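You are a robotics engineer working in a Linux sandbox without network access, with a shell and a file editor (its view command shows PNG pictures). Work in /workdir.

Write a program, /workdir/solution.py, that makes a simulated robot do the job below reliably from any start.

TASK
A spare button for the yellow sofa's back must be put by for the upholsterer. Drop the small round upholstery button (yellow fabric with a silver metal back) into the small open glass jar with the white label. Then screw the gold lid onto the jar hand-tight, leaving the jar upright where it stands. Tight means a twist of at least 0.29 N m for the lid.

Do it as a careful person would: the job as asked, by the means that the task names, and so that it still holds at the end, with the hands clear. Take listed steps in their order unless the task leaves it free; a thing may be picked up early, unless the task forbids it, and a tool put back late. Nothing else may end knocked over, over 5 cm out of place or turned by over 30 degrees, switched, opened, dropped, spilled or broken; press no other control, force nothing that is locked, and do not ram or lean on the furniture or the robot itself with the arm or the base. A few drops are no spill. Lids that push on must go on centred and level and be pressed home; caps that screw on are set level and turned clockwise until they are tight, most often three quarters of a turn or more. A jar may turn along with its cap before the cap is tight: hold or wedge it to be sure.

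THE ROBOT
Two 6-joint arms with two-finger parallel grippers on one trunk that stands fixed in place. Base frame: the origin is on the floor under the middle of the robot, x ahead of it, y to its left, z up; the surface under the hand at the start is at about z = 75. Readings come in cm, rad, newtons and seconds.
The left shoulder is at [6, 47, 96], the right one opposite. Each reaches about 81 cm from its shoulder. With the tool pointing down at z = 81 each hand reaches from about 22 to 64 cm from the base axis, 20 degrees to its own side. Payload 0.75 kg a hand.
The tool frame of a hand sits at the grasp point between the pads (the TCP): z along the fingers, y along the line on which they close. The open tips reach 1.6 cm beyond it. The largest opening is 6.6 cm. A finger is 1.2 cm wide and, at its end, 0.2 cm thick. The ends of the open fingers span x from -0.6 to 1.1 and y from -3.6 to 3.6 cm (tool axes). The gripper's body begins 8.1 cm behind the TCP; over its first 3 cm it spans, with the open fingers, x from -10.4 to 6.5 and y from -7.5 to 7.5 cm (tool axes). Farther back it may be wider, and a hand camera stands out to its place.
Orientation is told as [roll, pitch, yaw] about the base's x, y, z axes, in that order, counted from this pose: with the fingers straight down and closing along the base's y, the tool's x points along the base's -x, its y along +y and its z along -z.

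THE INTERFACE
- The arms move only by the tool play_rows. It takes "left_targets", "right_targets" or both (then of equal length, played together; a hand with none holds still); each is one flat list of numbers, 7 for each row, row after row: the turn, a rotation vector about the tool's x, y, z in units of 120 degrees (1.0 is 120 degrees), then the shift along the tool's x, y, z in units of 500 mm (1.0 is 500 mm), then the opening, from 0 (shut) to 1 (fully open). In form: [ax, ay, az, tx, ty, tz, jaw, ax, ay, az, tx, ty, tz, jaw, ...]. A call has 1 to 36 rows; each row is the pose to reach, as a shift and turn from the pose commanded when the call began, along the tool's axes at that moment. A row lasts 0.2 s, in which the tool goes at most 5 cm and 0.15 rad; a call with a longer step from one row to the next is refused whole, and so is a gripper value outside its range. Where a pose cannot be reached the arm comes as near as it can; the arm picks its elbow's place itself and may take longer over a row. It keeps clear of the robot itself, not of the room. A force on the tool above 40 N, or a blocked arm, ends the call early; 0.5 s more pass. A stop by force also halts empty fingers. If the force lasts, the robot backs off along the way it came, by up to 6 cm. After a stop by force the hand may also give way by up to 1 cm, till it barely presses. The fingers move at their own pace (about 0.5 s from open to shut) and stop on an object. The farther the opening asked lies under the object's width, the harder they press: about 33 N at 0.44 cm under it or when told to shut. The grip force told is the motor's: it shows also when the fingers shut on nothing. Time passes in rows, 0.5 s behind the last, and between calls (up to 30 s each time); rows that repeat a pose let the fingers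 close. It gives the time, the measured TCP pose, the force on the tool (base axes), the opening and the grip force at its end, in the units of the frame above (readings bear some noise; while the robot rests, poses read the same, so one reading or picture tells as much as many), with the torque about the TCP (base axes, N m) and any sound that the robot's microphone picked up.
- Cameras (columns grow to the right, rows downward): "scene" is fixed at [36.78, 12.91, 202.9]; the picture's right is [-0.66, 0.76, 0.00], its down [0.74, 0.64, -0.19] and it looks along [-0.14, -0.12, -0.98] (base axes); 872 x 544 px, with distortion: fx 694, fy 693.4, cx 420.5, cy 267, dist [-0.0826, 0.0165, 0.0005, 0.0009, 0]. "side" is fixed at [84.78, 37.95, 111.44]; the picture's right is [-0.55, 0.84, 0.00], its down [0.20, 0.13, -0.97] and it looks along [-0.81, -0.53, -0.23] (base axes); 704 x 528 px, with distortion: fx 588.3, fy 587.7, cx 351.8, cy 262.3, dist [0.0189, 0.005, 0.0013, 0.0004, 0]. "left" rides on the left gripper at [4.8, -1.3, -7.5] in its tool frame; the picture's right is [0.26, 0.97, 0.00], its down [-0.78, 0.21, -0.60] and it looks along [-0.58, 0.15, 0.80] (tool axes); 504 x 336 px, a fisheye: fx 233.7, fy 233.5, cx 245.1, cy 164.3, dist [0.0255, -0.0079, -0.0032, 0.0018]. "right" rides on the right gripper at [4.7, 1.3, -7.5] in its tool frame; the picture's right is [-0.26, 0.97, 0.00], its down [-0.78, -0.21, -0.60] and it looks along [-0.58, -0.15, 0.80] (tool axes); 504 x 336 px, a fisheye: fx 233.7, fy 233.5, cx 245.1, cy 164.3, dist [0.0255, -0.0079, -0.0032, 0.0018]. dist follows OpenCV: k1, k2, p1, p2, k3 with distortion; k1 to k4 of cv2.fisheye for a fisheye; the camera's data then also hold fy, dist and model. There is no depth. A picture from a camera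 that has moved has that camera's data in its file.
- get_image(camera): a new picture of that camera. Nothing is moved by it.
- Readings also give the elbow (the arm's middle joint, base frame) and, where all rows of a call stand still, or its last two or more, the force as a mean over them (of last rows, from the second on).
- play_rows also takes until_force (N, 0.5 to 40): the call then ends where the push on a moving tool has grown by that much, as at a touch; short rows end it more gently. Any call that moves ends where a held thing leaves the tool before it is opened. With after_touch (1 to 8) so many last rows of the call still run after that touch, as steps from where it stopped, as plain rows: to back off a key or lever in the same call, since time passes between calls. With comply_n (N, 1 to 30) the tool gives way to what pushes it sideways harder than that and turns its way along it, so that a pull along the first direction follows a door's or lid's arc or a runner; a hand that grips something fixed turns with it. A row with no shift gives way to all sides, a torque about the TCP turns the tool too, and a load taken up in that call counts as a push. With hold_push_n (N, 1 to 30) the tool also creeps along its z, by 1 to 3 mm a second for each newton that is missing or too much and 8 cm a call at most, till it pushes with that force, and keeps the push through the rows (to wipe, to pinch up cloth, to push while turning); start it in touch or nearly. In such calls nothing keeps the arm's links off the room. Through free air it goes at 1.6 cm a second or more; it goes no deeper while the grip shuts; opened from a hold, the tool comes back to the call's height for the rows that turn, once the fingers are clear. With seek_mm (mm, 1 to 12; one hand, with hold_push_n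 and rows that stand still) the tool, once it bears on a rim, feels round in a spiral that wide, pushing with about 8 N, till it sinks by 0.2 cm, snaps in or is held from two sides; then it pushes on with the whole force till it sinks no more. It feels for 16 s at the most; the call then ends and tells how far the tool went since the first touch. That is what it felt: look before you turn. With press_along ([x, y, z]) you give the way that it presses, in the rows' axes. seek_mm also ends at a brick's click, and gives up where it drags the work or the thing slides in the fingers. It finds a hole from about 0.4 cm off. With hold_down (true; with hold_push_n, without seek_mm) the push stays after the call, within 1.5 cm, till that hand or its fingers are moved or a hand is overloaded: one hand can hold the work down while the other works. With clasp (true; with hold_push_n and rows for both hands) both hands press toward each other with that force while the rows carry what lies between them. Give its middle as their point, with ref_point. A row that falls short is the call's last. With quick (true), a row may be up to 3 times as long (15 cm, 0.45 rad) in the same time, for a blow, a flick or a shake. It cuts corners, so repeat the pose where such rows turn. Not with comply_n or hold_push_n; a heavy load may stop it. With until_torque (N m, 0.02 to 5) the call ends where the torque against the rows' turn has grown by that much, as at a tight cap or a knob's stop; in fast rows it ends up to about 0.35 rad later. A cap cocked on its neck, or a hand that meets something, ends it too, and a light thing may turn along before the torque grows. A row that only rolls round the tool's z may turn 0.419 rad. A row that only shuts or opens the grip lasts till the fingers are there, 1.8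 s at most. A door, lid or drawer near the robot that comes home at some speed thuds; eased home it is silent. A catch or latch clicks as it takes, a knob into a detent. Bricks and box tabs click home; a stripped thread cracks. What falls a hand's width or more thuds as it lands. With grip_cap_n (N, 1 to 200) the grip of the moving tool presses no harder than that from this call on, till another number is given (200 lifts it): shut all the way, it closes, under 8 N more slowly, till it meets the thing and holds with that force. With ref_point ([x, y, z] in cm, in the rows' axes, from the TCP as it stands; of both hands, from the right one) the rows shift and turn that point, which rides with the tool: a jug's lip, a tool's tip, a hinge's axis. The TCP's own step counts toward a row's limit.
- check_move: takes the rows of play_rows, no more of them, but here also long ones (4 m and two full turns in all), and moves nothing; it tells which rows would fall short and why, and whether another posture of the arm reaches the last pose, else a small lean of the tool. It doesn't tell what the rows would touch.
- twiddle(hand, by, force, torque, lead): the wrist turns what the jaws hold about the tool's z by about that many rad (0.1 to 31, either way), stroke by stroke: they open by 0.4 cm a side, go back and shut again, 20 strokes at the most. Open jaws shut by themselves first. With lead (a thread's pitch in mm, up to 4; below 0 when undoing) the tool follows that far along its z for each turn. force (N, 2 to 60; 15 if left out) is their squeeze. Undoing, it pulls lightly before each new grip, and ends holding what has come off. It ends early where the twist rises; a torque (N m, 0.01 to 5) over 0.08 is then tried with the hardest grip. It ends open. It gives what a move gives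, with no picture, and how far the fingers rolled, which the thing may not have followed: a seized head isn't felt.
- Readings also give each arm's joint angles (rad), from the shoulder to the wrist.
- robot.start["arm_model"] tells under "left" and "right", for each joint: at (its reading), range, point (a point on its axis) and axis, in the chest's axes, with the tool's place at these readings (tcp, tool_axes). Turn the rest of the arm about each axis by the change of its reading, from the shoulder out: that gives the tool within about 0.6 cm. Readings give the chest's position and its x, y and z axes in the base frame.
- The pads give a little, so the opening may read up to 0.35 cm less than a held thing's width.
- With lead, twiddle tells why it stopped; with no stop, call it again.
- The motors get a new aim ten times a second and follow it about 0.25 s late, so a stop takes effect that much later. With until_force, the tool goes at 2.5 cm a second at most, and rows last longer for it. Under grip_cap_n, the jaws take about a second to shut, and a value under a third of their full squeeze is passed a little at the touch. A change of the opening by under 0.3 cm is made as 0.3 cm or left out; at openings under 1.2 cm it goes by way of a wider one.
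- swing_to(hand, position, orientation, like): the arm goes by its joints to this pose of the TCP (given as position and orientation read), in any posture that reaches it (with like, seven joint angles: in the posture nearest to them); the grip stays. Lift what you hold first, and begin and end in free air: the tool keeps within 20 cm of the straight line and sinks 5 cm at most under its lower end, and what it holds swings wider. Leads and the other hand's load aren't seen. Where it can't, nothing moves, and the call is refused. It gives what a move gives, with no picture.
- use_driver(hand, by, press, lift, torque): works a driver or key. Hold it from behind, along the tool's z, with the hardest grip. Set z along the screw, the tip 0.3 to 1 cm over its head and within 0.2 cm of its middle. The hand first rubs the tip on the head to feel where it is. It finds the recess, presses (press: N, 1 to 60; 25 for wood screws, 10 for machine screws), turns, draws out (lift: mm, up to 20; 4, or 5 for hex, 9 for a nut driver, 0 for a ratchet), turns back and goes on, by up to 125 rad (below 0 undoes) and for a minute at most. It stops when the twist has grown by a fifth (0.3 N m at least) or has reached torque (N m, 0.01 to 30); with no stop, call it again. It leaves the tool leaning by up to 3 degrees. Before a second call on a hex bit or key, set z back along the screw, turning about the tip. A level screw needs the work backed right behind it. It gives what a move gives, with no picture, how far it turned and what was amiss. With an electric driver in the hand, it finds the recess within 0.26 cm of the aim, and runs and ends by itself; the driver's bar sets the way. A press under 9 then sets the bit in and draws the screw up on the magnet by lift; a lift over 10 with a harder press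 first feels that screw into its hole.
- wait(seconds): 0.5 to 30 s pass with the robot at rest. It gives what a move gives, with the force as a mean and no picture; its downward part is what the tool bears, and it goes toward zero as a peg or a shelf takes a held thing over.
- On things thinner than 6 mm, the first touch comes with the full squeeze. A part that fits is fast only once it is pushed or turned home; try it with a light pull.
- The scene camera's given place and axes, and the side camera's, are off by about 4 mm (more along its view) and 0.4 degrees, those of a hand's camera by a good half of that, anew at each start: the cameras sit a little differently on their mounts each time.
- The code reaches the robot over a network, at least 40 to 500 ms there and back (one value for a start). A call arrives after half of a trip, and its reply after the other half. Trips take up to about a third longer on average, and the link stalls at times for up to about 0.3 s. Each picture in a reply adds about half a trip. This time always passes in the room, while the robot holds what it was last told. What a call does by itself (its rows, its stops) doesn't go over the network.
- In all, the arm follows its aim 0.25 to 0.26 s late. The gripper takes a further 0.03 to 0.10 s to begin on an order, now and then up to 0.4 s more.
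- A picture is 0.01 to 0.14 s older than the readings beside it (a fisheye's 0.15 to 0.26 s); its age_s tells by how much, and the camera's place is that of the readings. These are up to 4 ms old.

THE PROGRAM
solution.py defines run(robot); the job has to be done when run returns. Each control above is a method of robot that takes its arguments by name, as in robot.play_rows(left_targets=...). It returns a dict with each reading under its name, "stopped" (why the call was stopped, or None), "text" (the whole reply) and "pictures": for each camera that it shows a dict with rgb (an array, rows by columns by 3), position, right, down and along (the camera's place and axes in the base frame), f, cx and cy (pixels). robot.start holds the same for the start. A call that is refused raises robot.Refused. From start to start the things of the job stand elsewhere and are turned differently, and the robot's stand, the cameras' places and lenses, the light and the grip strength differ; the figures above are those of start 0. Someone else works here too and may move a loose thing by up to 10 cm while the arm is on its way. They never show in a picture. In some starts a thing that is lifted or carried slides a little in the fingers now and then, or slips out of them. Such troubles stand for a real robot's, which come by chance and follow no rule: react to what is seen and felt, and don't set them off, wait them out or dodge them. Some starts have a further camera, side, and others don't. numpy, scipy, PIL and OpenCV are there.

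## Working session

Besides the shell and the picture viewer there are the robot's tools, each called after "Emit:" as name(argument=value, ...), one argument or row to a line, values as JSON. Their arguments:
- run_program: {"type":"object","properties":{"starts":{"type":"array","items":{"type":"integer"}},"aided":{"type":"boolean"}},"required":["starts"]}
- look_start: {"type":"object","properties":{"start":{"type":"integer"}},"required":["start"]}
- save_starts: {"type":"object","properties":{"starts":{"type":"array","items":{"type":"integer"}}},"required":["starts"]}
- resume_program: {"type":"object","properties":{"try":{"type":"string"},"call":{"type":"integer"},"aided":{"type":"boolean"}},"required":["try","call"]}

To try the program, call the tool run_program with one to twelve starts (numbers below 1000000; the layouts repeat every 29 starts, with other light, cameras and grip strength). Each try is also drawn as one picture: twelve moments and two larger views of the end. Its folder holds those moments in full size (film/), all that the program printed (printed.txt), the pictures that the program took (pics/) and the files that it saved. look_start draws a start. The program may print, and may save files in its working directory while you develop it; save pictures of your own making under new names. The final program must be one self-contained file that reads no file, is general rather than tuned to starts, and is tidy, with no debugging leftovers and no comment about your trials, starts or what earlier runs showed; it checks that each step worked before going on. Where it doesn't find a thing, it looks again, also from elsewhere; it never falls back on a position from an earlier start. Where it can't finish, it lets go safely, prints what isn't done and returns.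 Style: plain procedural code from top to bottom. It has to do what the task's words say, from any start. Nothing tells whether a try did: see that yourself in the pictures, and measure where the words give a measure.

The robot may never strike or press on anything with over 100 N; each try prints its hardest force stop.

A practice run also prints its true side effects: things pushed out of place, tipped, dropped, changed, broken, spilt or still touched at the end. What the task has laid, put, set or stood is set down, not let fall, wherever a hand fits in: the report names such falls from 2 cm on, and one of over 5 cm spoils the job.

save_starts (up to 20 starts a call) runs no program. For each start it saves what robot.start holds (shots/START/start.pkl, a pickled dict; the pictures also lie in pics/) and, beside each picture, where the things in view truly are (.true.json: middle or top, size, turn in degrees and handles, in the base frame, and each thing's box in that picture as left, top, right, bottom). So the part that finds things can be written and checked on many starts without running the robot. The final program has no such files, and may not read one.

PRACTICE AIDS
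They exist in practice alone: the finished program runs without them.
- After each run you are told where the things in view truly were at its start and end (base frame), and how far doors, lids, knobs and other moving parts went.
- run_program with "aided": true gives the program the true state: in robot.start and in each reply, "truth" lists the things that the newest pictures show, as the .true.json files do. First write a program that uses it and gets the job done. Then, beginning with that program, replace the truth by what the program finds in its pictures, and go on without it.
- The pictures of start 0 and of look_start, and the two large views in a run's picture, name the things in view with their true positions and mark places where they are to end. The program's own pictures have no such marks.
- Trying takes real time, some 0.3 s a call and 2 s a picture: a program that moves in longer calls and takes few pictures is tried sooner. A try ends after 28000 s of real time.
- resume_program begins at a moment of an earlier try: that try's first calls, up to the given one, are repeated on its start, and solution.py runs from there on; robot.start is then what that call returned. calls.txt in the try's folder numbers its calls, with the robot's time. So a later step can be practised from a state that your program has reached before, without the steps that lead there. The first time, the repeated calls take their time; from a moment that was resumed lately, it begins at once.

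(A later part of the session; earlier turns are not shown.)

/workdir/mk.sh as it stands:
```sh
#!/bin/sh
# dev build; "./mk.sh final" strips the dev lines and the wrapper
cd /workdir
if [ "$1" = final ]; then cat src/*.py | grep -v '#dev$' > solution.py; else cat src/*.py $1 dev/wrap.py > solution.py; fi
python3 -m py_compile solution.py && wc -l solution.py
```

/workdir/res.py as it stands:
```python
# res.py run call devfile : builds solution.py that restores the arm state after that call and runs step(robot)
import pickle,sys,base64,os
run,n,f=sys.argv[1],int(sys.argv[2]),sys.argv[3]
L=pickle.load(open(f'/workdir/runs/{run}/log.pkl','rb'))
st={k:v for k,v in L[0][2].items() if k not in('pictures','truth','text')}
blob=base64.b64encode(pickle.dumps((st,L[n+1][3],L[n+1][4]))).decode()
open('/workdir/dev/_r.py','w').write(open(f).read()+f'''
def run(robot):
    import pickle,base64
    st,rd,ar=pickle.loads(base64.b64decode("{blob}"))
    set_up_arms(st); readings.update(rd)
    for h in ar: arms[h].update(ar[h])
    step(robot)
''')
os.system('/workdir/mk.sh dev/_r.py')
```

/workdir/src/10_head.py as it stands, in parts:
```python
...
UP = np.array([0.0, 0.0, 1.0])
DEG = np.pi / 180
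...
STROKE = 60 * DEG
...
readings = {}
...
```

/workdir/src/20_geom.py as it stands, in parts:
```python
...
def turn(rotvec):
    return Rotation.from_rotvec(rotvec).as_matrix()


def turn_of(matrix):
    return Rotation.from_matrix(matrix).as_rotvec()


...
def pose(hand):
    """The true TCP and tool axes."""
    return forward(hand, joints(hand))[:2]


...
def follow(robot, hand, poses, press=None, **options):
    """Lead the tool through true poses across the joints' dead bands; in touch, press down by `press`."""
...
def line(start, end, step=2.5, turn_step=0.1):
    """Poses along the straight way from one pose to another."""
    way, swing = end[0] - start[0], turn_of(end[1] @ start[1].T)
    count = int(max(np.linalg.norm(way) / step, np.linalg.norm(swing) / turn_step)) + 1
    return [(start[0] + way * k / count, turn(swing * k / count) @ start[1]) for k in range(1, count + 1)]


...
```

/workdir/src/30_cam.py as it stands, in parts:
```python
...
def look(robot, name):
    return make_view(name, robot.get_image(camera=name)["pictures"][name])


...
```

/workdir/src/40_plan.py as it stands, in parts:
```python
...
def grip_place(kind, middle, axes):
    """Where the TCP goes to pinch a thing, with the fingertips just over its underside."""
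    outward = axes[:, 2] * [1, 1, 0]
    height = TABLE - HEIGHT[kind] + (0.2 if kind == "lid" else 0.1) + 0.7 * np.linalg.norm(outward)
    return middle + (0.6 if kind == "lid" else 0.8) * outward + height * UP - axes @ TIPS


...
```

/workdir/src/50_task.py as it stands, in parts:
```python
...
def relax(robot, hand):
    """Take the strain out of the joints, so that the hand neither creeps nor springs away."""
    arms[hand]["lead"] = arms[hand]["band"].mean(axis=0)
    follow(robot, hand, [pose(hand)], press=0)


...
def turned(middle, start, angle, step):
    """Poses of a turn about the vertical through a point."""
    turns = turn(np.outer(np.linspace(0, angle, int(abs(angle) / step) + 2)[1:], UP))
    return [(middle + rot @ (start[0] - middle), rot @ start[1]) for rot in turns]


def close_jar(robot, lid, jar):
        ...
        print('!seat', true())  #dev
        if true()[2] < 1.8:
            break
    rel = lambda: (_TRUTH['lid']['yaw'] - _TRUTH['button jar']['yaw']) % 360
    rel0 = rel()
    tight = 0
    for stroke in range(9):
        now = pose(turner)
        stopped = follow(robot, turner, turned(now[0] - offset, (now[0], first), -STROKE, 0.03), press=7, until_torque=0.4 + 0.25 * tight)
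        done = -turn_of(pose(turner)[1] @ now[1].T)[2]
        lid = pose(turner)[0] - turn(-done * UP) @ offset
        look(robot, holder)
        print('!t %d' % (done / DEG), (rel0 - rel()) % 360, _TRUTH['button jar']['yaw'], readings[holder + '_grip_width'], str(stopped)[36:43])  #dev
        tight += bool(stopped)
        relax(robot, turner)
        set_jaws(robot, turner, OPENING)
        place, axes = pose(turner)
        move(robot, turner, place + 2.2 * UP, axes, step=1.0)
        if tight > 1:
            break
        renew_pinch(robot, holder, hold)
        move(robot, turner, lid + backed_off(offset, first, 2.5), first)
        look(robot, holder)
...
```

Emit:
resume_program(
  try="015_start11",
  call=158,
  aided=true,
)

```text
start 11: the program ran to its end; ended at 250 s after 20 calls; force stops 0; side effects: button jar is still touched; button jar/cap is still touched; picture: runs/016_start11/film.png
truly, at the start (base frame, cm): upholstery button middle [26.3, 4.0, 75.8], turned -128.0 degrees; button jar middle [45.9, -13.3, 79.6], turned 157.0 degrees; lid middle [35.0, -17.0, 75.7], turned -90.0 degrees; spare sofa leg middle [60.0, -11.0, 87.9], turned -86.0 degrees; armrest cover middle [63.0, -38.4, 76.5], its own corners [[50.6, -22.7, 76.5], [50.7, -52.1, 76.5], [73.4, -53.1, 76.9], [73.4, -23.9, 76.6]], 100% lying open; fabric swatch middle [59.6, 7.9, 75.1], its own corners [[53.4, 14.8, 75.2], [52.8, 1.8, 75.1], [65.7, 1.1, 75.1], [66.3, 14.1, 75.1]], 100% lying open; pressing board middle [62.8, -38.0, 75.7], turned -90.0 degrees
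truly, at the end (base frame, cm): upholstery button middle [46.3, -14.8, 76.2], turned 128.0 degrees; button jar middle [46.8, -14.7, 79.6], turned 139.0 degrees; lid middle [46.8, -14.7, 83.9], turned 104.0 degrees; spare sofa leg middle [60.0, -11.0, 87.9], turned -86.0 degrees; spare corner block middle [60.0, -11.0, 76.9], turned -86.0 degrees; fabric swatch middle [59.6, 7.9, 75.1], its own corners [[53.4, 14.8, 75.2], [52.8, 1.8, 75.1], [65.7, 1.1, 75.1], [66.3, 14.1, 75.1]], 100% lying open; pressing board middle [62.8, -38.0, 75.7], turned -90.0 degrees; armrest cover middle [63.0, -38.4, 76.5], its own corners [[50.6, -22.7, 76.5], [50.7, -52.1, 76.5], [73.4, -53.1, 76.9], [73.4, -23.9, 76.6]], 100% lying open; sewing drawer middle [47.0, 19.7, 63.7], slid to 0.0 (shut 0.0, open 32.0); fabric swatch middle [59.6, 23.9, 75.1], its own corners [[52.9, 30.3, 75.1], [53.3, 17.4, 75.1], [66.2, 17.6, 75.1], [65.8, 30.5, 75.1]], 100% lying open; coaster middle [88.0, -21.5, 75.3], turned -90.0 degrees; tall glass middle [91.0, -9.0, 83.8], turned -90.0 degrees
truly, parts that move: sewing drawer slides from 0 (shut) to 320 (open) mm: 0 at the start, 0 to 0 on the way, 0 at the end; linen drawer slides from 0 (shut) to 320 (open) mm: 0 at the start, 0 to 0 on the way, 0 at the end
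```

```bash
cd /workdir && grep '^X' $(ls -td runs/*/ | head -1)out.txt | sed 's/  */ /g'
```

```text
X 3 2.4 3.0 162.0 0 Tz 0.33 T6 0.10 lag [-1.14 -0.58 0.04] 6.45 -0.14
X 6 5.0 5.0 162.0 0 Tz 0.41 T6 0.18 lag [-1.04 -0.86 0.33] 6.45 -0.12
X 9 7.8 8.0 162.0 0 Tz 0.46 T6 0.19 lag [-1.02 -0.89 0.49] 6.45 -0.12
X 12 10.8 11.0 162.0 0 Tz 0.51 T6 0.20 lag [-0.82 -0.74 0.24] 6.45 -0.14
X 15 13.5 14.0 162.0 0 Tz 0.35 T6 0.08 lag [-0.89 -0.58 0.4 ] 6.45 -0.18
X 18 15.7 15.0 161.0 0 Tz 0.54 T6 0.28 lag [-0.98 -0.41 1.37] 6.45 -0.18
X 21 18.5 17.0 161.0 0 Tz 0.51 T6 0.26 lag [-1.06 -0.28 1.7 ] 6.42 -0.23
X 24 21.5 20.0 161.0 0 Tz 0.52 T6 0.29 lag [-0.82 -0.24 1.6 ] 6.42 -0.16
X 27 24.5 23.0 161.0 0 Tz 0.61 T6 0.38 lag [-0.55 -0.18 1.42] 6.42 -0.19
X 30 26.9 24.0 160.0 0 Tz 0.66 T6 0.49 lag [-0.78 -0.54 2.11] 6.42 -0.24
X 33 29.9 27.0 160.0 0 Tz 0.69 T6 0.52 lag [-0.47 -0.36 1.97] 6.4 -0.19
X 36 32.6 28.0 159.0 0 Tz 0.74 T6 0.52 lag [-0.65 -0.16 2.61] 6.4 -0.31
X 39 35.1 28.0 157.0 0 Tz 0.85 T6 0.72 lag [-0.1 -0.31 2.75] 6.34 -0.4
X 42 38.1 28.0 154.0 0 Tz 0.88 T6 0.70 lag [ 0.1 -0.27 2.71] 6.29 -0.34
X 45 40.6 29.0 153.0 0 Tz 0.97 T6 0.82 lag [0.26 0.23 3.37] 6.29 -0.49
X 48 43.6 28.0 150.0 0 Tz 0.98 T6 0.87 lag [0.42 0.03 3.3 ] 6.29 -0.68
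X 51 49.3 28.0 144.0 1 Tz 0.07 T6 0.23 lag [0.58 0.33 0.91] 5.75 -0.45
X 54 52.1 29.0 142.0 0 Tz 0.19 T6 0.23 lag [0.4 0.4 1.53] 5.59 -0.47
X 57 54.5 28.0 139.0 0 Tz 0.38 T6 0.43 lag [0.45 0.22 2.16] 5.51 -0.58
```

```bash
cd /workdir && for s in 15 3 11; do grep -E '^(hover|pinch|regrip)' runs/015_start$s/out.txt | sed 's/  */ /g'; grep '^offset' runs/015_start$s/out.txt | grep right | tail -1;  grep '^offset' runs/015_start$s/out.txt | grep left | tail -1; done
```

```text
pinch miss [-0.08 0.15 0.18]
hover 6.5 [ 0.1 -0. 6.59] [ 0.1 -0.1 6.73]
hover 5.0 [ 0.05 -0.02 5.12] [ 0.1 -0.1 5.13]
hover 4.0 [-0.02 -0.06 3.98] [-0.1 -0.1 3.83]
hover 3.2 [-0.02 -0.15 3.17] [ 0. -0.1 3.23]
hover 2.6 [-0.08 0.08 2.64] [0. 0.1 2.63]
regrip [46.3 0.68 84.02] [45.9, 1.7, 84.1]
regrip [46.23 0.72 83.91] [45.9, 1.7, 84.1]
regrip [46.36 0.72 83.95] [46.0, 1.7, 84.0]
regrip [46.36 0.72 83.81] [46.0, 1.7, 83.9]
offset right [-0.    0.25 -0.41 -4.19  2.99  1.43] res [-0.02  1.47  0.72]
offset left [-0.1   0.09 -0.57  1.63 -0.67 -3.24] res [-0.03 -0.19 -0.01]
pinch miss [-0.1 -0.01 0.22]
hover 6.5 [-0.06 -0.08 6.43] [-0.1 -0.6 6.53]
hover 5.0 [-0.06 0.07 5.08] [-0.1 0.1 5.13]
hover 4.0 [ 0.05 -0.01 4.07] [0. 0. 4.13]
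hover 3.2 [ 0.02 -0.07 3.21] [ 0.1 -0.1 3.23]
hover 2.6 [-0.05 0.03 2.6 ] [-0.1 0.1 2.53]
hover 6.5 [-0.05 -0.08 5.89] [0.1 0. 5.83]
hover 5.0 [-0.04 -0.04 5.1 ] [-0.1 -0.1 5.13]
hover 4.0 [-0. -0.04 3.8 ] [-0.1 0. 3.73]
hover 3.2 [-0.13 0.01 3.16] [-0.1 0. 3.23]
hover 2.6 [0.04 0.03 2.62] [0. 0. 2.63]
regrip [34.86 9.6 83.9 ] [35.9, 9.1, 84.1]
regrip [34.63 9.63 83.7 ] [35.8, 9.0, 84.1]
regrip [34.48 9.44 83.73] [35.8, 9.0, 84.0]
regrip [34.54 9.55 83.63] [35.8, 9.0, 83.9]
offset right [-0.   -0.16 -0.81  3.09  2.35 -0.84] res [ 0.11 -0.28  0.77]
offset left [-0.03  0.16 -0.32  0.13  1.02  0.49] res [-0.1   0.15  0.28]
pinch miss [-0. -0.21 0. ]
hover 6.5 [-0.02 0.08 6.53] [0.5 0.9 6.53]
hover 5.0 [-0.03 0.04 5.08] [0. 0.1 5.13]
hover 4.0 [ 0.01 -0.12 3.75] [ 0. -0.1 3.73]
hover 3.2 [ 0.09 -0.11 3.07] [ 0.1 -0.1 3.03]
hover 2.6 [-0.01 -0.1 2.61] [ 0. -0.1 2.63]
regrip [ 46.51 -13. 84.27] [46.1, -13.7, 84.1]
regrip [ 46.51 -12.9 84.23] [46.1, -13.7, 84.1]
regrip [ 46.53 -12.93 84.36] [46.1, -13.7, 84.0]
regrip [ 46.49 -12.95 84.18] [46.1, -13.8, 83.9]
offset right [-0.02  0.12 -0.26  1.44 -1.61  0.36] res [-0.05  1.48 -0.6 ]
offset left [ 0.03  0.09  0.21 -1.02  0.38 -0.31] res [ 0.03 -0.27  0.33]
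```

```bash
cd /workdir && python3 - <<'E'
f='src/50_task.py'; s=open(f).read()
a=s.index('        stopped = follow(robot, turner, turned(now[0]'); b=s.index('        relax(robot, turner)')
s=s[:a]+'''        poses = turned(now[0] - offset, (now[0], first), -STROKE, 2.02 * DEG)
        width = readings[holder + "_grip_width"]
        for k in range(0, len(poses), 2):
            stopped = follow(robot, turner, poses[k:k + 2] + [poses[k + 1]] * 2, press=7)
            tool = pose(turner)[1]
            twist = (-np.array(readings[turner + "_torque"]) @ tool[:, 2] - 0.06) / -tool[2, 2]
            print('X', stroke, k, (rel0 - rel()) % 360, _TRUTH['button jar']['yaw'], readings[turner + "_torque"][2], round(twist, 2), readings[holder + "_grip_width"])
            if stopped or twist > 0.62 or readings[holder + "_grip_width"] < width - 0.1:
                break
        done = -turn_of(pose(turner)[1] @ now[1].T)[2]
        lid = pose(turner)[0] - turn(-done * UP) @ offset
        look(robot, holder)
        print('!t %d' % (done / DEG), (rel0 - rel()) % 360, _TRUTH['button jar']['yaw'], readings[holder + '_grip_width'], round(twist, 2))  #dev
        tight += 2 * (twist > 0.45)
'''+s[b:]
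open(f,'w').write(s)
E
./mk.sh
```

```text
826 solution.py
```

Emit:
run_program(
  starts=[8,6,16,1,20],
  aided=true,
)

```text
start 8: the program ran to its end; ended at 341 s after 253 calls; force stops 0; side effects: none; picture: runs/017_start8/film.png
truly, at the start (base frame, cm): upholstery button middle [32.2, 17.4, 75.8], turned 145.0 degrees; button jar middle [52.5, 3.8, 79.6], turned 114.0 degrees; lid middle [40.0, -12.0, 75.7], turned -90.0 degrees; spare sofa leg middle [65.0, -6.0, 87.9], turned -86.0 degrees
truly, at the end (base frame, cm): upholstery button middle [52.1, 3.3, 76.2], turned -156.0 degrees; button jar middle [52.4, 2.9, 79.6], turned 120.0 degrees
truly, parts that move: sewing drawer slides from 0 (shut) to 320 (open) mm: 0 at the start, 0 to 0 on the way, 0 at the end; dial turns from 0 (shut) to 355 (open) degrees: 0 at the start, 0 to 0 on the way, 0 at the end; sticky lint roll turns from 0 (shut) to 360 (open) degrees: -0 at the start, -0 to -0 on the way, -0 at the end
! the button is not where it was seen
!seat [0.   0.   1.33]
!t 60 60.0 123.0 6.5 0.06
!t 59 121.0 124.0 6.5 0.31
!t 59 179.0 123.0 6.5 0.24
!t 59 238.0 123.0 6.5 0.2
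!t 38 271.0 120.0 6.5 0.81

start 6: the program ran to its end; ended at 81 s after 46 calls; force stops 0; side effects: none; picture: runs/017_start6/film.png
truly, at the start (base frame, cm): upholstery button middle [35.9, 10.7, 75.8], turned -115.0 degrees; button jar middle [25.7, 0.5, 79.6], turned -22.0 degrees; fabric swatch middle [47.2, 23.0, 75.1], its own corners [[37.9, 23.4, 75.2], [46.7, 13.9, 75.1], [56.3, 22.5, 75.1], [47.5, 32.1, 75.1]], 100% lying open; spare sofa leg middle [60.8, 9.9, 87.9], turned -41.0 degrees; fabric swatch middle [35.8, 34.3, 75.1], its own corners [[26.6, 34.1, 75.1], [36.0, 25.2, 75.1], [45.0, 34.5, 75.1], [35.6, 43.4, 75.1]], 100% lying open; lid middle [47.4, -12.0, 75.7], turned -45.0 degrees; spare corner block middle [60.8, 9.9, 76.9], turned -41.0 degrees; sewing drawer middle [29.9, 22.5, 63.7], slid to 0.0 (shut 0.0, open 32.0); scrubbing brush middle [45.0, 45.5, 79.2], turned -49.0 degrees; fabric swatch middle [24.5, 45.6, 75.1], its own corners [[15.3, 46.4, 75.1], [23.7, 36.5, 75.1], [33.7, 44.8, 75.1], [25.2, 54.7, 75.2]], 100% lying open
truly, at the end (base frame, cm): upholstery button middle [25.8, 1.0, 76.2], turned -147.0 degrees; button jar middle [25.7, 0.5, 79.6], turned -22.0 degrees; lid middle [47.4, -12.0, 75.7], turned -45.0 degrees; fabric swatch middle [47.2, 23.0, 75.1], its own corners [[37.9, 23.4, 75.2], [46.7, 13.9, 75.1], [56.3, 22.5, 75.1], [47.5, 32.1, 75.1]], 100% lying open; sewing drawer middle [29.9, 22.5, 63.7], slid to 0.0 (shut 0.0, open 32.0); spare sofa leg middle [60.8, 9.9, 87.9], turned -41.0 degrees; spare corner block middle [60.8, 9.9, 76.9], turned -41.0 degrees; fabric swatch middle [35.8, 34.3, 75.1], its own corners [[26.6, 34.1, 75.1], [36.0, 25.2, 75.1], [45.0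, 34.5, 75.1], [35.6, 43.4, 75.1]], 100% lying open
truly, parts that move: sewing drawer slides from 0 (shut) to 320 (open) mm: 0 at the start, 0 to 0 on the way, 0 at the end; sticky lint roll turns from 0 (shut) to 360 (open) degrees: -0 at the start, -0 to -0 on the way, -0 at the end; dial turns from 0 (shut) to 355 (open) degrees: 0 at the start, 0 to 0 on the way, 0 at the end; fabric catalogue cover turns from 0 (shut) to 178 (open) degrees: -0 at the start, -0 to -0 on the way, -0 at the end
!EXC <run_path>.Trouble: the ring does not stay in one place

start 16: the program ran to its end; ended at 349 s after 281 calls; force stops 0; side effects: none; picture: runs/017_start16/film.png
truly, at the start (base frame, cm): upholstery button middle [37.7, 26.0, 75.8], turned -97.0 degrees; button jar middle [41.3, 8.6, 79.6], turned 37.0 degrees; lid middle [30.0, -7.0, 75.7], turned -90.0 degrees; spare sofa leg middle [55.0, -1.0, 87.9], turned -86.0 degrees; fabric swatch middle [54.6, 17.9, 75.1], its own corners [[48.4, 24.7, 75.2], [47.8, 11.8, 75.1], [60.7, 11.1, 75.1], [61.3, 24.1, 75.1]], 100% lying open; fabric swatch middle [54.6, 33.9, 75.1], its own corners [[47.9, 40.3, 75.1], [48.3, 27.4, 75.1], [61.2, 27.6, 75.1], [60.8, 40.5, 75.1]], 100% lying open; spare corner block middle [55.0, -1.0, 76.9], turned -86.0 degrees; fabric swatch middle [54.6, 49.9, 75.1], its own corners [[48.6, 57.0, 75.1], [47.6, 44.0, 75.1], [60.5, 42.9, 75.1], [61.5, 55.8, 75.2]], 100% lying open; scrubbing brush middle [69.0, 35.3, 79.2], turned -94.0 degrees
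truly, at the end (base frame, cm): upholstery button middle [39.9, 8.1, 76.2], turned -81.0 degrees; button jar middle [40.1, 7.7, 79.6], turned 21.0 degrees; fabric swatch middle [54.6, 49.9, 75.1], its own corners [[48.6, 57.0, 75.1], [47.6, 44.0, 75.1], [60.5, 42.9, 75.1], [61.5, 55.8, 75.2]], 100% lying open; fabric swatch middle [54.6, 33.9, 75.1], its own corners [[47.9, 40.3, 75.1], [48.3, 27.4, 75.1], [61.2, 27.6, 75.1], [60.8, 40.5, 75.1]], 100% lying open; iron heat dial middle [57.0, -63.5, 83.5], turned to 0.0 degrees (shut 0.0, open 270.0); lid middle [40.1, 7.7, 83.9], turned -26.0 degrees; armrest cover middle [58.0, -28.4, 76.5], its own corners [[45.6, -12.7, 76.5], [45.7, -42.1, 76.5], [68.4, -43.1, 76.9], [68.4, -13.9, 76.6]], 100% lying open; pressing board middle [57.8, -28.0, 75.7], turned -90.0 degrees; iron middle [57.0, -62.0, 83.2], turned -90.0 degrees; silicone iron rest middle [57.0, -62.0, 75.3], turned -90.0 degrees; fabric swatch middle [54.6, 17.9, 75.1], its own corners [[48.4, 24.7, 75.2], [47.8, 11.8, 75.1], [60.7, 11.1, 75.1], [61.3, 24.1, 75.1]], 100% lying open
truly, parts that move: iron heat dial turns from 0 (shut) to 270 (open) degrees: 0 at the start, 0 to 0 on the way, 0 at the end; dial turns from 0 (shut) to 355 (open) degrees: 0 at the start, 0 to 0 on the way, 0 at the end; sticky lint roll turns from 0 (shut) to 360 (open) degrees: -0 at the start, -0 to -0 on the way, -0 at the end
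! the button is not where it was seen
!seat [-0.1  -0.1   1.33]
!t 60 59.0 27.0 6.46 0.17
!t 59 118.0 27.0 6.44 0.21
!t 60 177.0 27.0 6.41 0.17
!t 60 237.0 26.0 6.4 0.23
!t 35 268.0 22.0 6.25 0.4
!t 13 269.0 18.0 6.34 0.48

start 1: the program ran to its end; ended at 364 s after 274 calls; force stops 0; side effects: button jar is still touched; picture: runs/017_start1/film.png
truly, at the start (base frame, cm): upholstery button middle [47.8, 15.1, 75.8], turned -160.0 degrees; button jar middle [28.3, 3.9, 79.6], turned 43.0 degrees; lid middle [35.0, -12.0, 75.7], turned -90.0 degrees; fabric swatch middle [59.6, 12.9, 75.1], its own corners [[53.4, 19.7, 75.2], [52.8, 6.8, 75.1], [65.7, 6.1, 75.1], [66.3, 19.0, 75.1]], 100% lying open; fabric swatch middle [59.6, 28.9, 75.1], its own corners [[52.9, 35.3, 75.1], [53.3, 22.4, 75.1], [66.2, 22.6, 75.1], [65.8, 35.5, 75.1]], 100% lying open; spare sofa leg middle [60.0, -6.0, 87.9], turned -86.0 degrees; spare corner block middle [60.0, -6.0, 76.9], turned -86.0 degrees; fabric swatch middle [59.6, 44.9, 75.1], its own corners [[53.6, 52.0, 75.1], [52.6, 39.0, 75.1], [65.5, 37.9, 75.1], [66.5, 50.8, 75.2]], 100% lying open
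truly, at the end (base frame, cm): upholstery button middle [25.1, 2.1, 76.3], turned 158.0 degrees; button jar middle [24.9, 1.8, 79.7], turned 19.0 degrees; lid middle [24.7, 1.8, 83.9], turned 37.0 degrees; sewing drawer middle [47.0, 24.7, 63.7], slid to 0.0 (shut 0.0, open 32.0); fabric swatch middle [59.6, 12.9, 75.1], its own corners [[53.4, 19.7, 75.2], [52.8, 6.8, 75.1], [65.7, 6.1, 75.1], [66.3, 19.0, 75.1]], 100% lying open; spare corner block middle [60.0, -6.0, 76.9], turned -86.0 degrees; spare sofa leg middle [60.0, -6.0, 87.9], turned -86.0 degrees; fabric swatch middle [59.6, 28.9, 75.1], its own corners [[52.9, 35.3, 75.1], [53.3, 22.4, 75.1], [66.2, 22.6, 75.1], [65.8, 35.5, 75.1]], 100% lying open
truly, parts that move: dial turns from 0 (shut) to 355 (open) degrees: 0 at the start, 0 to 0 on the way, 0 at the end; sticky lint roll turns from 0 (shut) to 360 (open) degrees: -0 at the start, -0 to -0 on the way, -0 at the end; sewing drawer slides from 0 (shut) to 320 (open) mm: 0 at the start, 0 to 0 on the way, 0 at the end
!seat [0.   0.   1.33]
!t 61 60.0 38.0 6.42 -0.01
!t 61 120.0 38.0 6.4 -0.03
!t 60 179.0 37.0 6.38 -0.02
!t 60 239.0 37.0 6.35 0.09
!t 34 262.0 32.0 6.3 0.38
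!t 15 265.0 29.0 6.3 0.34
!t 28 270.0 22.0 5.2 0.08
!EXC <run_path>.Trouble: the jar slipped out of the fingers

start 20: the program ran to its end; ended at 361 s after 265 calls; force stops 0; side effects: none; picture: runs/017_start20/film.png
truly, at the start (base frame, cm): upholstery button middle [33.1, 11.5, 75.8], turned 107.0 degrees; button jar middle [49.0, -2.2, 79.6], turned -152.0 degrees; lid middle [40.0, -17.0, 75.7], turned -90.0 degrees; spare sofa leg middle [65.0, -11.0, 87.9], turned -86.0 degrees
truly, at the end (base frame, cm): upholstery button middle [48.6, -3.0, 76.2], turned 146.0 degrees; button jar middle [48.9, -3.7, 79.6], turned -161.0 degrees; fabric swatch middle [64.6, 39.9, 75.1], its own corners [[58.6, 47.0, 75.1], [57.6, 34.0, 75.1], [70.5, 32.9, 75.1], [71.5, 45.8, 75.2]], 100% lying open
truly, parts that move: sewing drawer slides from 0 (shut) to 320 (open) mm: 0 at the start, 0 to 0 on the way, 0 at the end; dial turns from 0 (shut) to 355 (open) degrees: 0 at the start, 0 to 0 on the way, 0 at the end
!seat [0.   0.   1.43]
!t 60 59.0 -154.0 6.38 -0.01
!t 59 118.0 -155.0 6.34 0.05
!t 60 177.0 -156.0 6.48 -0.04
!t 60 236.0 -156.0 6.43 0.07
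!t 27 260.0 -160.0 6.31 0.01
!t 17 271.0 -165.0 6.34 0.63
```

```bash
cd /workdir && cat > t22.py <<'E'
import sys,numpy as np,cv2
runs=sys.argv[1:]; im=np.full((260*len(runs),1300,3),255,np.uint8)
for i,r in enumerate(runs):
    X=np.array([l.split()[1:] for l in open(f'runs/{r}/out.txt') if l.startswith('X')],float)
    if not len(X): continue
    y=lambda v:int(260*i+210-190*v); x=lambda k:30+k*12
    for g in(0,.25,.5,.75,1): cv2.line(im,(0,y(g)),(1300,y(g)),(210,210,210)); cv2.putText(im,str(g),(0,y(g)),0,.35,0)
    cv2.putText(im,r,(60,260*i+30),0,.5,0)
    for k in range(len(X)):
        if X[k,1]==0: cv2.line(im,(x(k)-6,y(1)),(x(k)-6,y(0)),(150,150,150))
        if X[k,2]>240 and k%2: cv2.putText(im,'%d'%(X[k,2]-200),(x(k)-8,y(-.18)),0,.35,0)
    for v,c in((X[:,4],(255,0,0)),(X[:,5],(0,0,255)),((X[:,6]-6)*2,(0,160,0)),((X[0,3]-X[:,3])/20,(0,0,0))):
        cv2.polylines(im,[np.int32([(x(k),y(np.clip(t,-.2,1.1))) for k,t in enumerate(v)])],False,c,1,cv2.LINE_AA)
cv2.imwrite('v/a.png',im)
E
python3 t22.py 017_start{8,16,1,20}; python3 show.py 017_start6 36 46 | cut -c1-150 | head -22
```

```text
#36 pic scene
#37 l27 p[29.31 3.33 93.29] F-13,14,-0 T0.14
#38 l4 p[29.54 3.18 89.47] F1,-1,6 T-0.28
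#39 pic left ring [26.33 -0.01 81.01] d [1.08 -0.76 -1.79] tilt [-5.85 -0.98] sc 0.50 seen 0.67
offset left [-0.05 0.23 -0.51 -1.45 1.19 -0.94] res [-0.94 -4.22 -0.84]
#40 l3 p[30.4 2.85 87.63] F-10,12,4 T-0.1
#41 pic left ring [25.37 -0.12 81.46] d [-0.24 -0.26 -0.4] tilt [-10.06 -0.01] sc 0.45 seen 0.56
offset left [-0.08 0.15 -0.77 0.1 2.67 0.26] res [-0.45 -7.82 -0.02]
#42 l3 p[29.79 2.6 86.91] F10,-8,-4 T-0.15
#43 l3 p[29.87 2.54 87.01] F10,-10,-6 T-0.16
#44 pic left ring [24.13 -1.21 81.61] d [-0.63 -0.87 -0.74] tilt [-13.26 1.07] sc 0.48 seen 0.57
offset left [-0.12 0.14 -0.77 0.62 3.11 1.41] res [-0.96 -12.23 0.4]
#45 l3 p[29.33 1.29 86.96] F-11,12,3 T-0.21
#46 pic left ring [24.35 -0.57 82.63] d [0.41 0.69 0.78] tilt [-3.39 -0.11] sc 0.50 seen 0.59
offset left [-0.13 0.28 -0.98 0.91 3.37 1.95] res [-0.07 -2.84 -0.29]
Traceback (most recent call last):
File "solution.py", line 823, in run
with _cl.redirect_stdout(buf): _run(_Rob(robot))
~~~~^^^^^^^^^^^^^
File "solution.py", line 796, in run
close_jar(robot, at["lid"], at["ring"])
~~~~~~~~~^^^^^^^^^^^^^^^^^^^^^^^^^^^^^^
```

View /workdir/v/a.png

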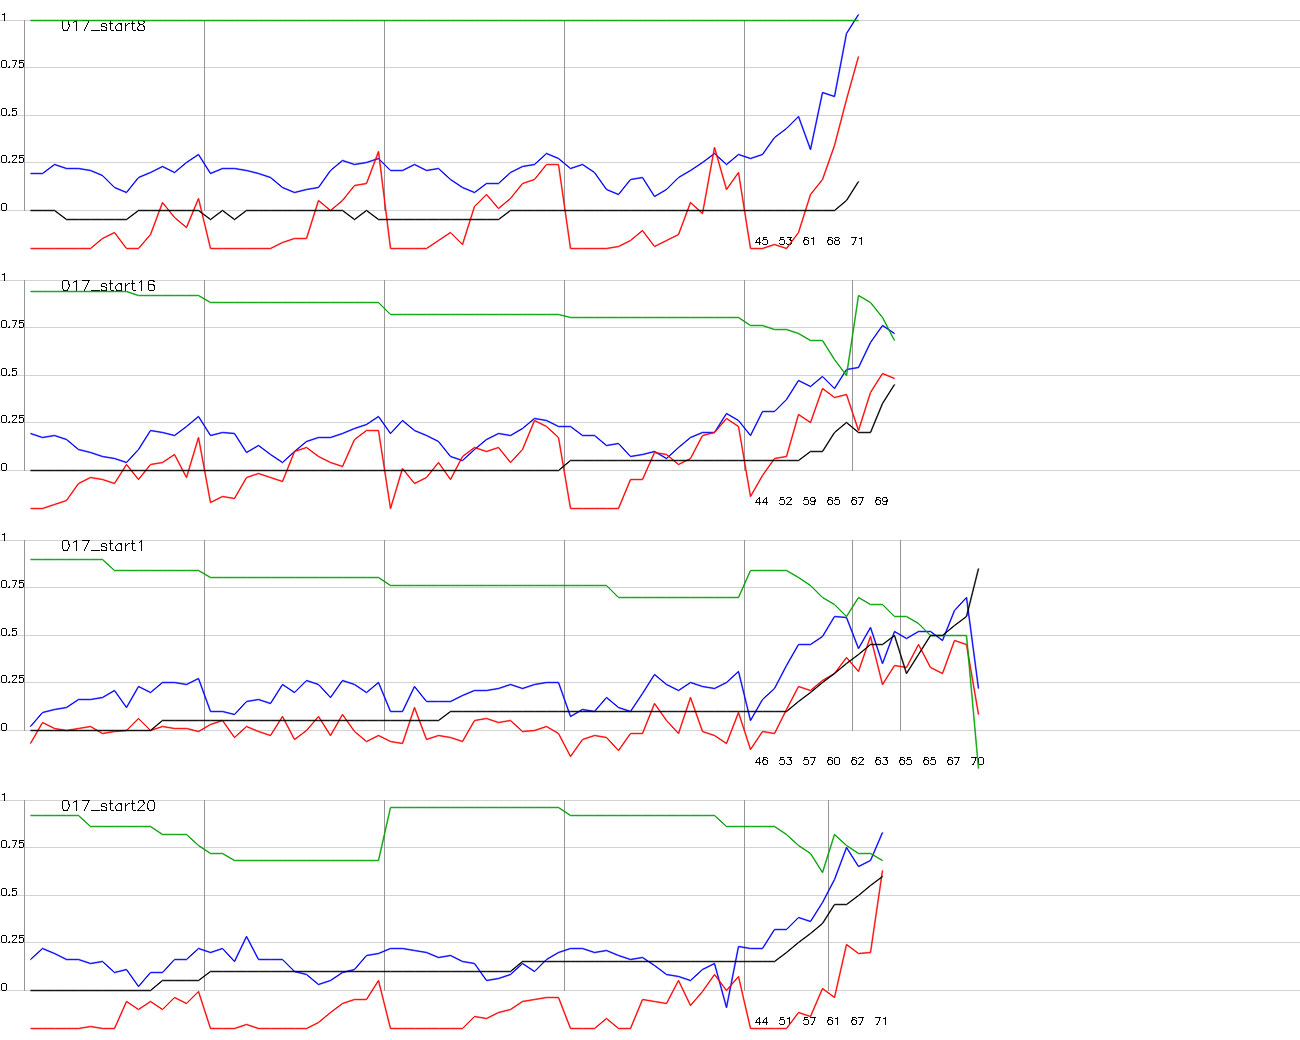

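```bash
cd /workdir && for s in 8 16 1 20; do grep -A1 '^pinch' runs/017_start$s/out.txt | sed 's/  */ /g; s/ u\[.*j\[/ j[/; s/ l\[.*//' | tr '\n' ' '; echo; done; grep -B3 '^X 4 0 ' runs/017_start1/out.txt | cut -c1-120
cat > dev/e22.py <<'E'
PRESS=18
def step(robot):
    t,h='right','left'
    now=pose(t); offset=grip_place('lid',np.zeros(3),now[1]); mid=now[0]-offset
    look(robot,h)
    rel = lambda: (_TRUTH['lid']['yaw'] - _TRUTH['button jar']['yaw']) % 360
    r0=rel()
    P=turned(mid,now,-60*DEG,2.02*DEG)
    for k in range(0,len(P)-1,2):
        st=follow(robot,t,P[k:k+2]+[P[k+1]],press=PRESS)
        print('X',2*k+4,(r0-rel())%360,_TRUTH['button jar']['yaw'],_TRUTH['button jar']['tilt'],_TRUTH['button jar']['centre'],'Tz',readings[t+'_torque'][2],readings[t+'_force'],readings[t+'_position'][2],readings[h+'_grip_width'],st)
        if st or readings[h+'_grip_width']<6: break
E
```

```text
pinch miss [ 0.07 -0.19 -0.16]  #88 t138 l1 p[52.98 5.22 80.27] F[-17.9 9.6 7.5] T[0.01 -0.01 0.05] w6.5 g30 j[52.7 3.2 79.6]y124.0t0 
pinch miss [-0.03 0.34 0.08]  #95 t128 l1 p[42.05 9.99 80.8] F[19.2 -6.8 -10.0] T[-0.01 0.12 -0.26] w6.6 g0 j[40.8 8.4 79.7]y31.0t1 -- pinch miss [-0.07 0.29 0.15]  #101 t136 l1 p[41.78 9.99 80.87] F[19.4 -7.5 -3.2] T[0.0 0.2 -0.26] w6.49 g31 j[40.6 8.4 79.7]y28.0t0 
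pinch miss [-0.07 0.24 0.15]  #75 t116 l1 p[29.54 5.13 80.77] F[13.7 -10.8 -2.4] T[0.08 0.13 -0.28] w6.5 g22 j[28.0 3.9 79.7]y40.0t0 
pinch miss [ 0.04 0.11 -0.09]  #78 t121 l1 p[48.16 -1.46 79.81] F[-14.6 13.0 8.3] T[-0.03 0.2 -0.26] w6.48 g31 j[49.0 -2.7 79.7]y-152.0t0 
  #218 t293 r1 p[28.29 3.15 85.12] F[-4.8 -9.5 2.7] T[0.3 0.05 -0.04] w5.65 g24 u[27.7 4.0 76.2]y175.0t0 j[27.7 3.8 79.7
  #219 t294 r4 p[28.3 3.07 85.13] F[-2.9 -9.4 11.8] T[0.63 -0.12 0.05] w5.65 g24 u[27.7 4.0 76.3]y175.0t0 j[27.7 3.8 79.
     lag [ 0.13  0.7  -0.18 -0.02 -0.4   0.17] miss [-0.   -0.06  0.02]
X 4 0 242.0 37.0 0.05 -0.1 6.42
```

```bash
cd /workdir && python3 res.py 017_start1 218 dev/e22.py
```

```text
845 solution.py
```

Emit:
resume_program(
  try="017_start1",
  call=218,
  aided=true,
)

```text
start 1: the program ran to its end; ended at 302 s after 7 calls; force stops 0; side effects: button jar is still touched; button jar/cap is still touched; picture: runs/018_start1/film.png
truly, at the start (base frame, cm): upholstery button middle [47.8, 15.1, 75.8], turned -160.0 degrees; button jar middle [28.3, 3.9, 79.6], turned 43.0 degrees; lid middle [35.0, -12.0, 75.7], turned -90.0 degrees; fabric swatch middle [59.6, 12.9, 75.1], its own corners [[53.4, 19.7, 75.2], [52.8, 6.8, 75.1], [65.7, 6.1, 75.1], [66.3, 19.0, 75.1]], 100% lying open; fabric swatch middle [59.6, 28.9, 75.1], its own corners [[52.9, 35.3, 75.1], [53.3, 22.4, 75.1], [66.2, 22.6, 75.1], [65.8, 35.5, 75.1]], 100% lying open; spare sofa leg middle [60.0, -6.0, 87.9], turned -86.0 degrees; spare corner block middle [60.0, -6.0, 76.9], turned -86.0 degrees; fabric swatch middle [59.6, 44.9, 75.1], its own corners [[53.6, 52.0, 75.1], [52.6, 39.0, 75.1], [65.5, 37.9, 75.1], [66.5, 50.8, 75.2]], 100% lying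 open
truly, at the end (base frame, cm): upholstery button middle [27.3, 3.6, 76.2], turned 162.0 degrees; button jar middle [27.3, 3.4, 79.6], turned 25.0 degrees; lid middle [27.2, 3.4, 83.9], turned 69.0 degrees; sewing drawer middle [47.0, 24.7, 63.7], slid to 0.0 (shut 0.0, open 32.0); fabric swatch middle [59.6, 12.9, 75.1], its own corners [[53.4, 19.7, 75.2], [52.8, 6.8, 75.1], [65.7, 6.1, 75.1], [66.3, 19.0, 75.1]], 100% lying open; spare corner block middle [60.0, -6.0, 76.9], turned -86.0 degrees; spare sofa leg middle [60.0, -6.0, 87.9], turned -86.0 degrees; fabric swatch middle [59.6, 28.9, 75.1], its own corners [[52.9, 35.3, 75.1], [53.3, 22.4, 75.1], [66.2, 22.6, 75.1], [65.8, 35.5, 75.1]], 100% lying open
truly, parts that move: dial turns from 0 (shut) to 355 (open) degrees: 0 at the start, 0 to 0 on the way, 0 at the end; sticky lint roll turns from 0 (shut) to 360 (open) degrees: -0 at the start, -0 to -0 on the way, -0 at the end; sewing drawer slides from 0 (shut) to 320 (open) mm: 0 at the start, 0 to 0 on the way, 0 at the end
```

```bash
cd /workdir && grep '^X' $(ls -td runs/*/ | head -1)out.txt | sed 's/  */ /g'
```

```text
X 4 358.0 37.0 0 [27.5, 3.7, 79.6] Tz 0.03 [-3.0, -5.5, 23.1] 83.79 6.33 None
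X 8 0.0 35.0 0 [27.5, 3.6, 79.7] Tz 0.42 [-4.8, -11.1, 23.0] 83.77 6.28 None
X 12 1.0 32.0 0 [27.4, 3.6, 79.7] Tz 0.45 [-3.5, -9.1, 25.5] 83.75 6.2 None
X 16 3.0 30.0 0 [27.3, 3.6, 79.7] Tz 0.62 [-7.7, -19.1, 26.2] 83.77 6.2 None
X 20 5.0 29.0 0 [27.3, 3.6, 79.7] Tz 0.8 [-6.4, -18.0, 25.9] 83.74 6.17 None
X 24 5.0 25.0 0 [27.3, 3.4, 79.6] Tz 0.22 [-6.7, -17.9, 27.2] 83.72 5.1 None
```

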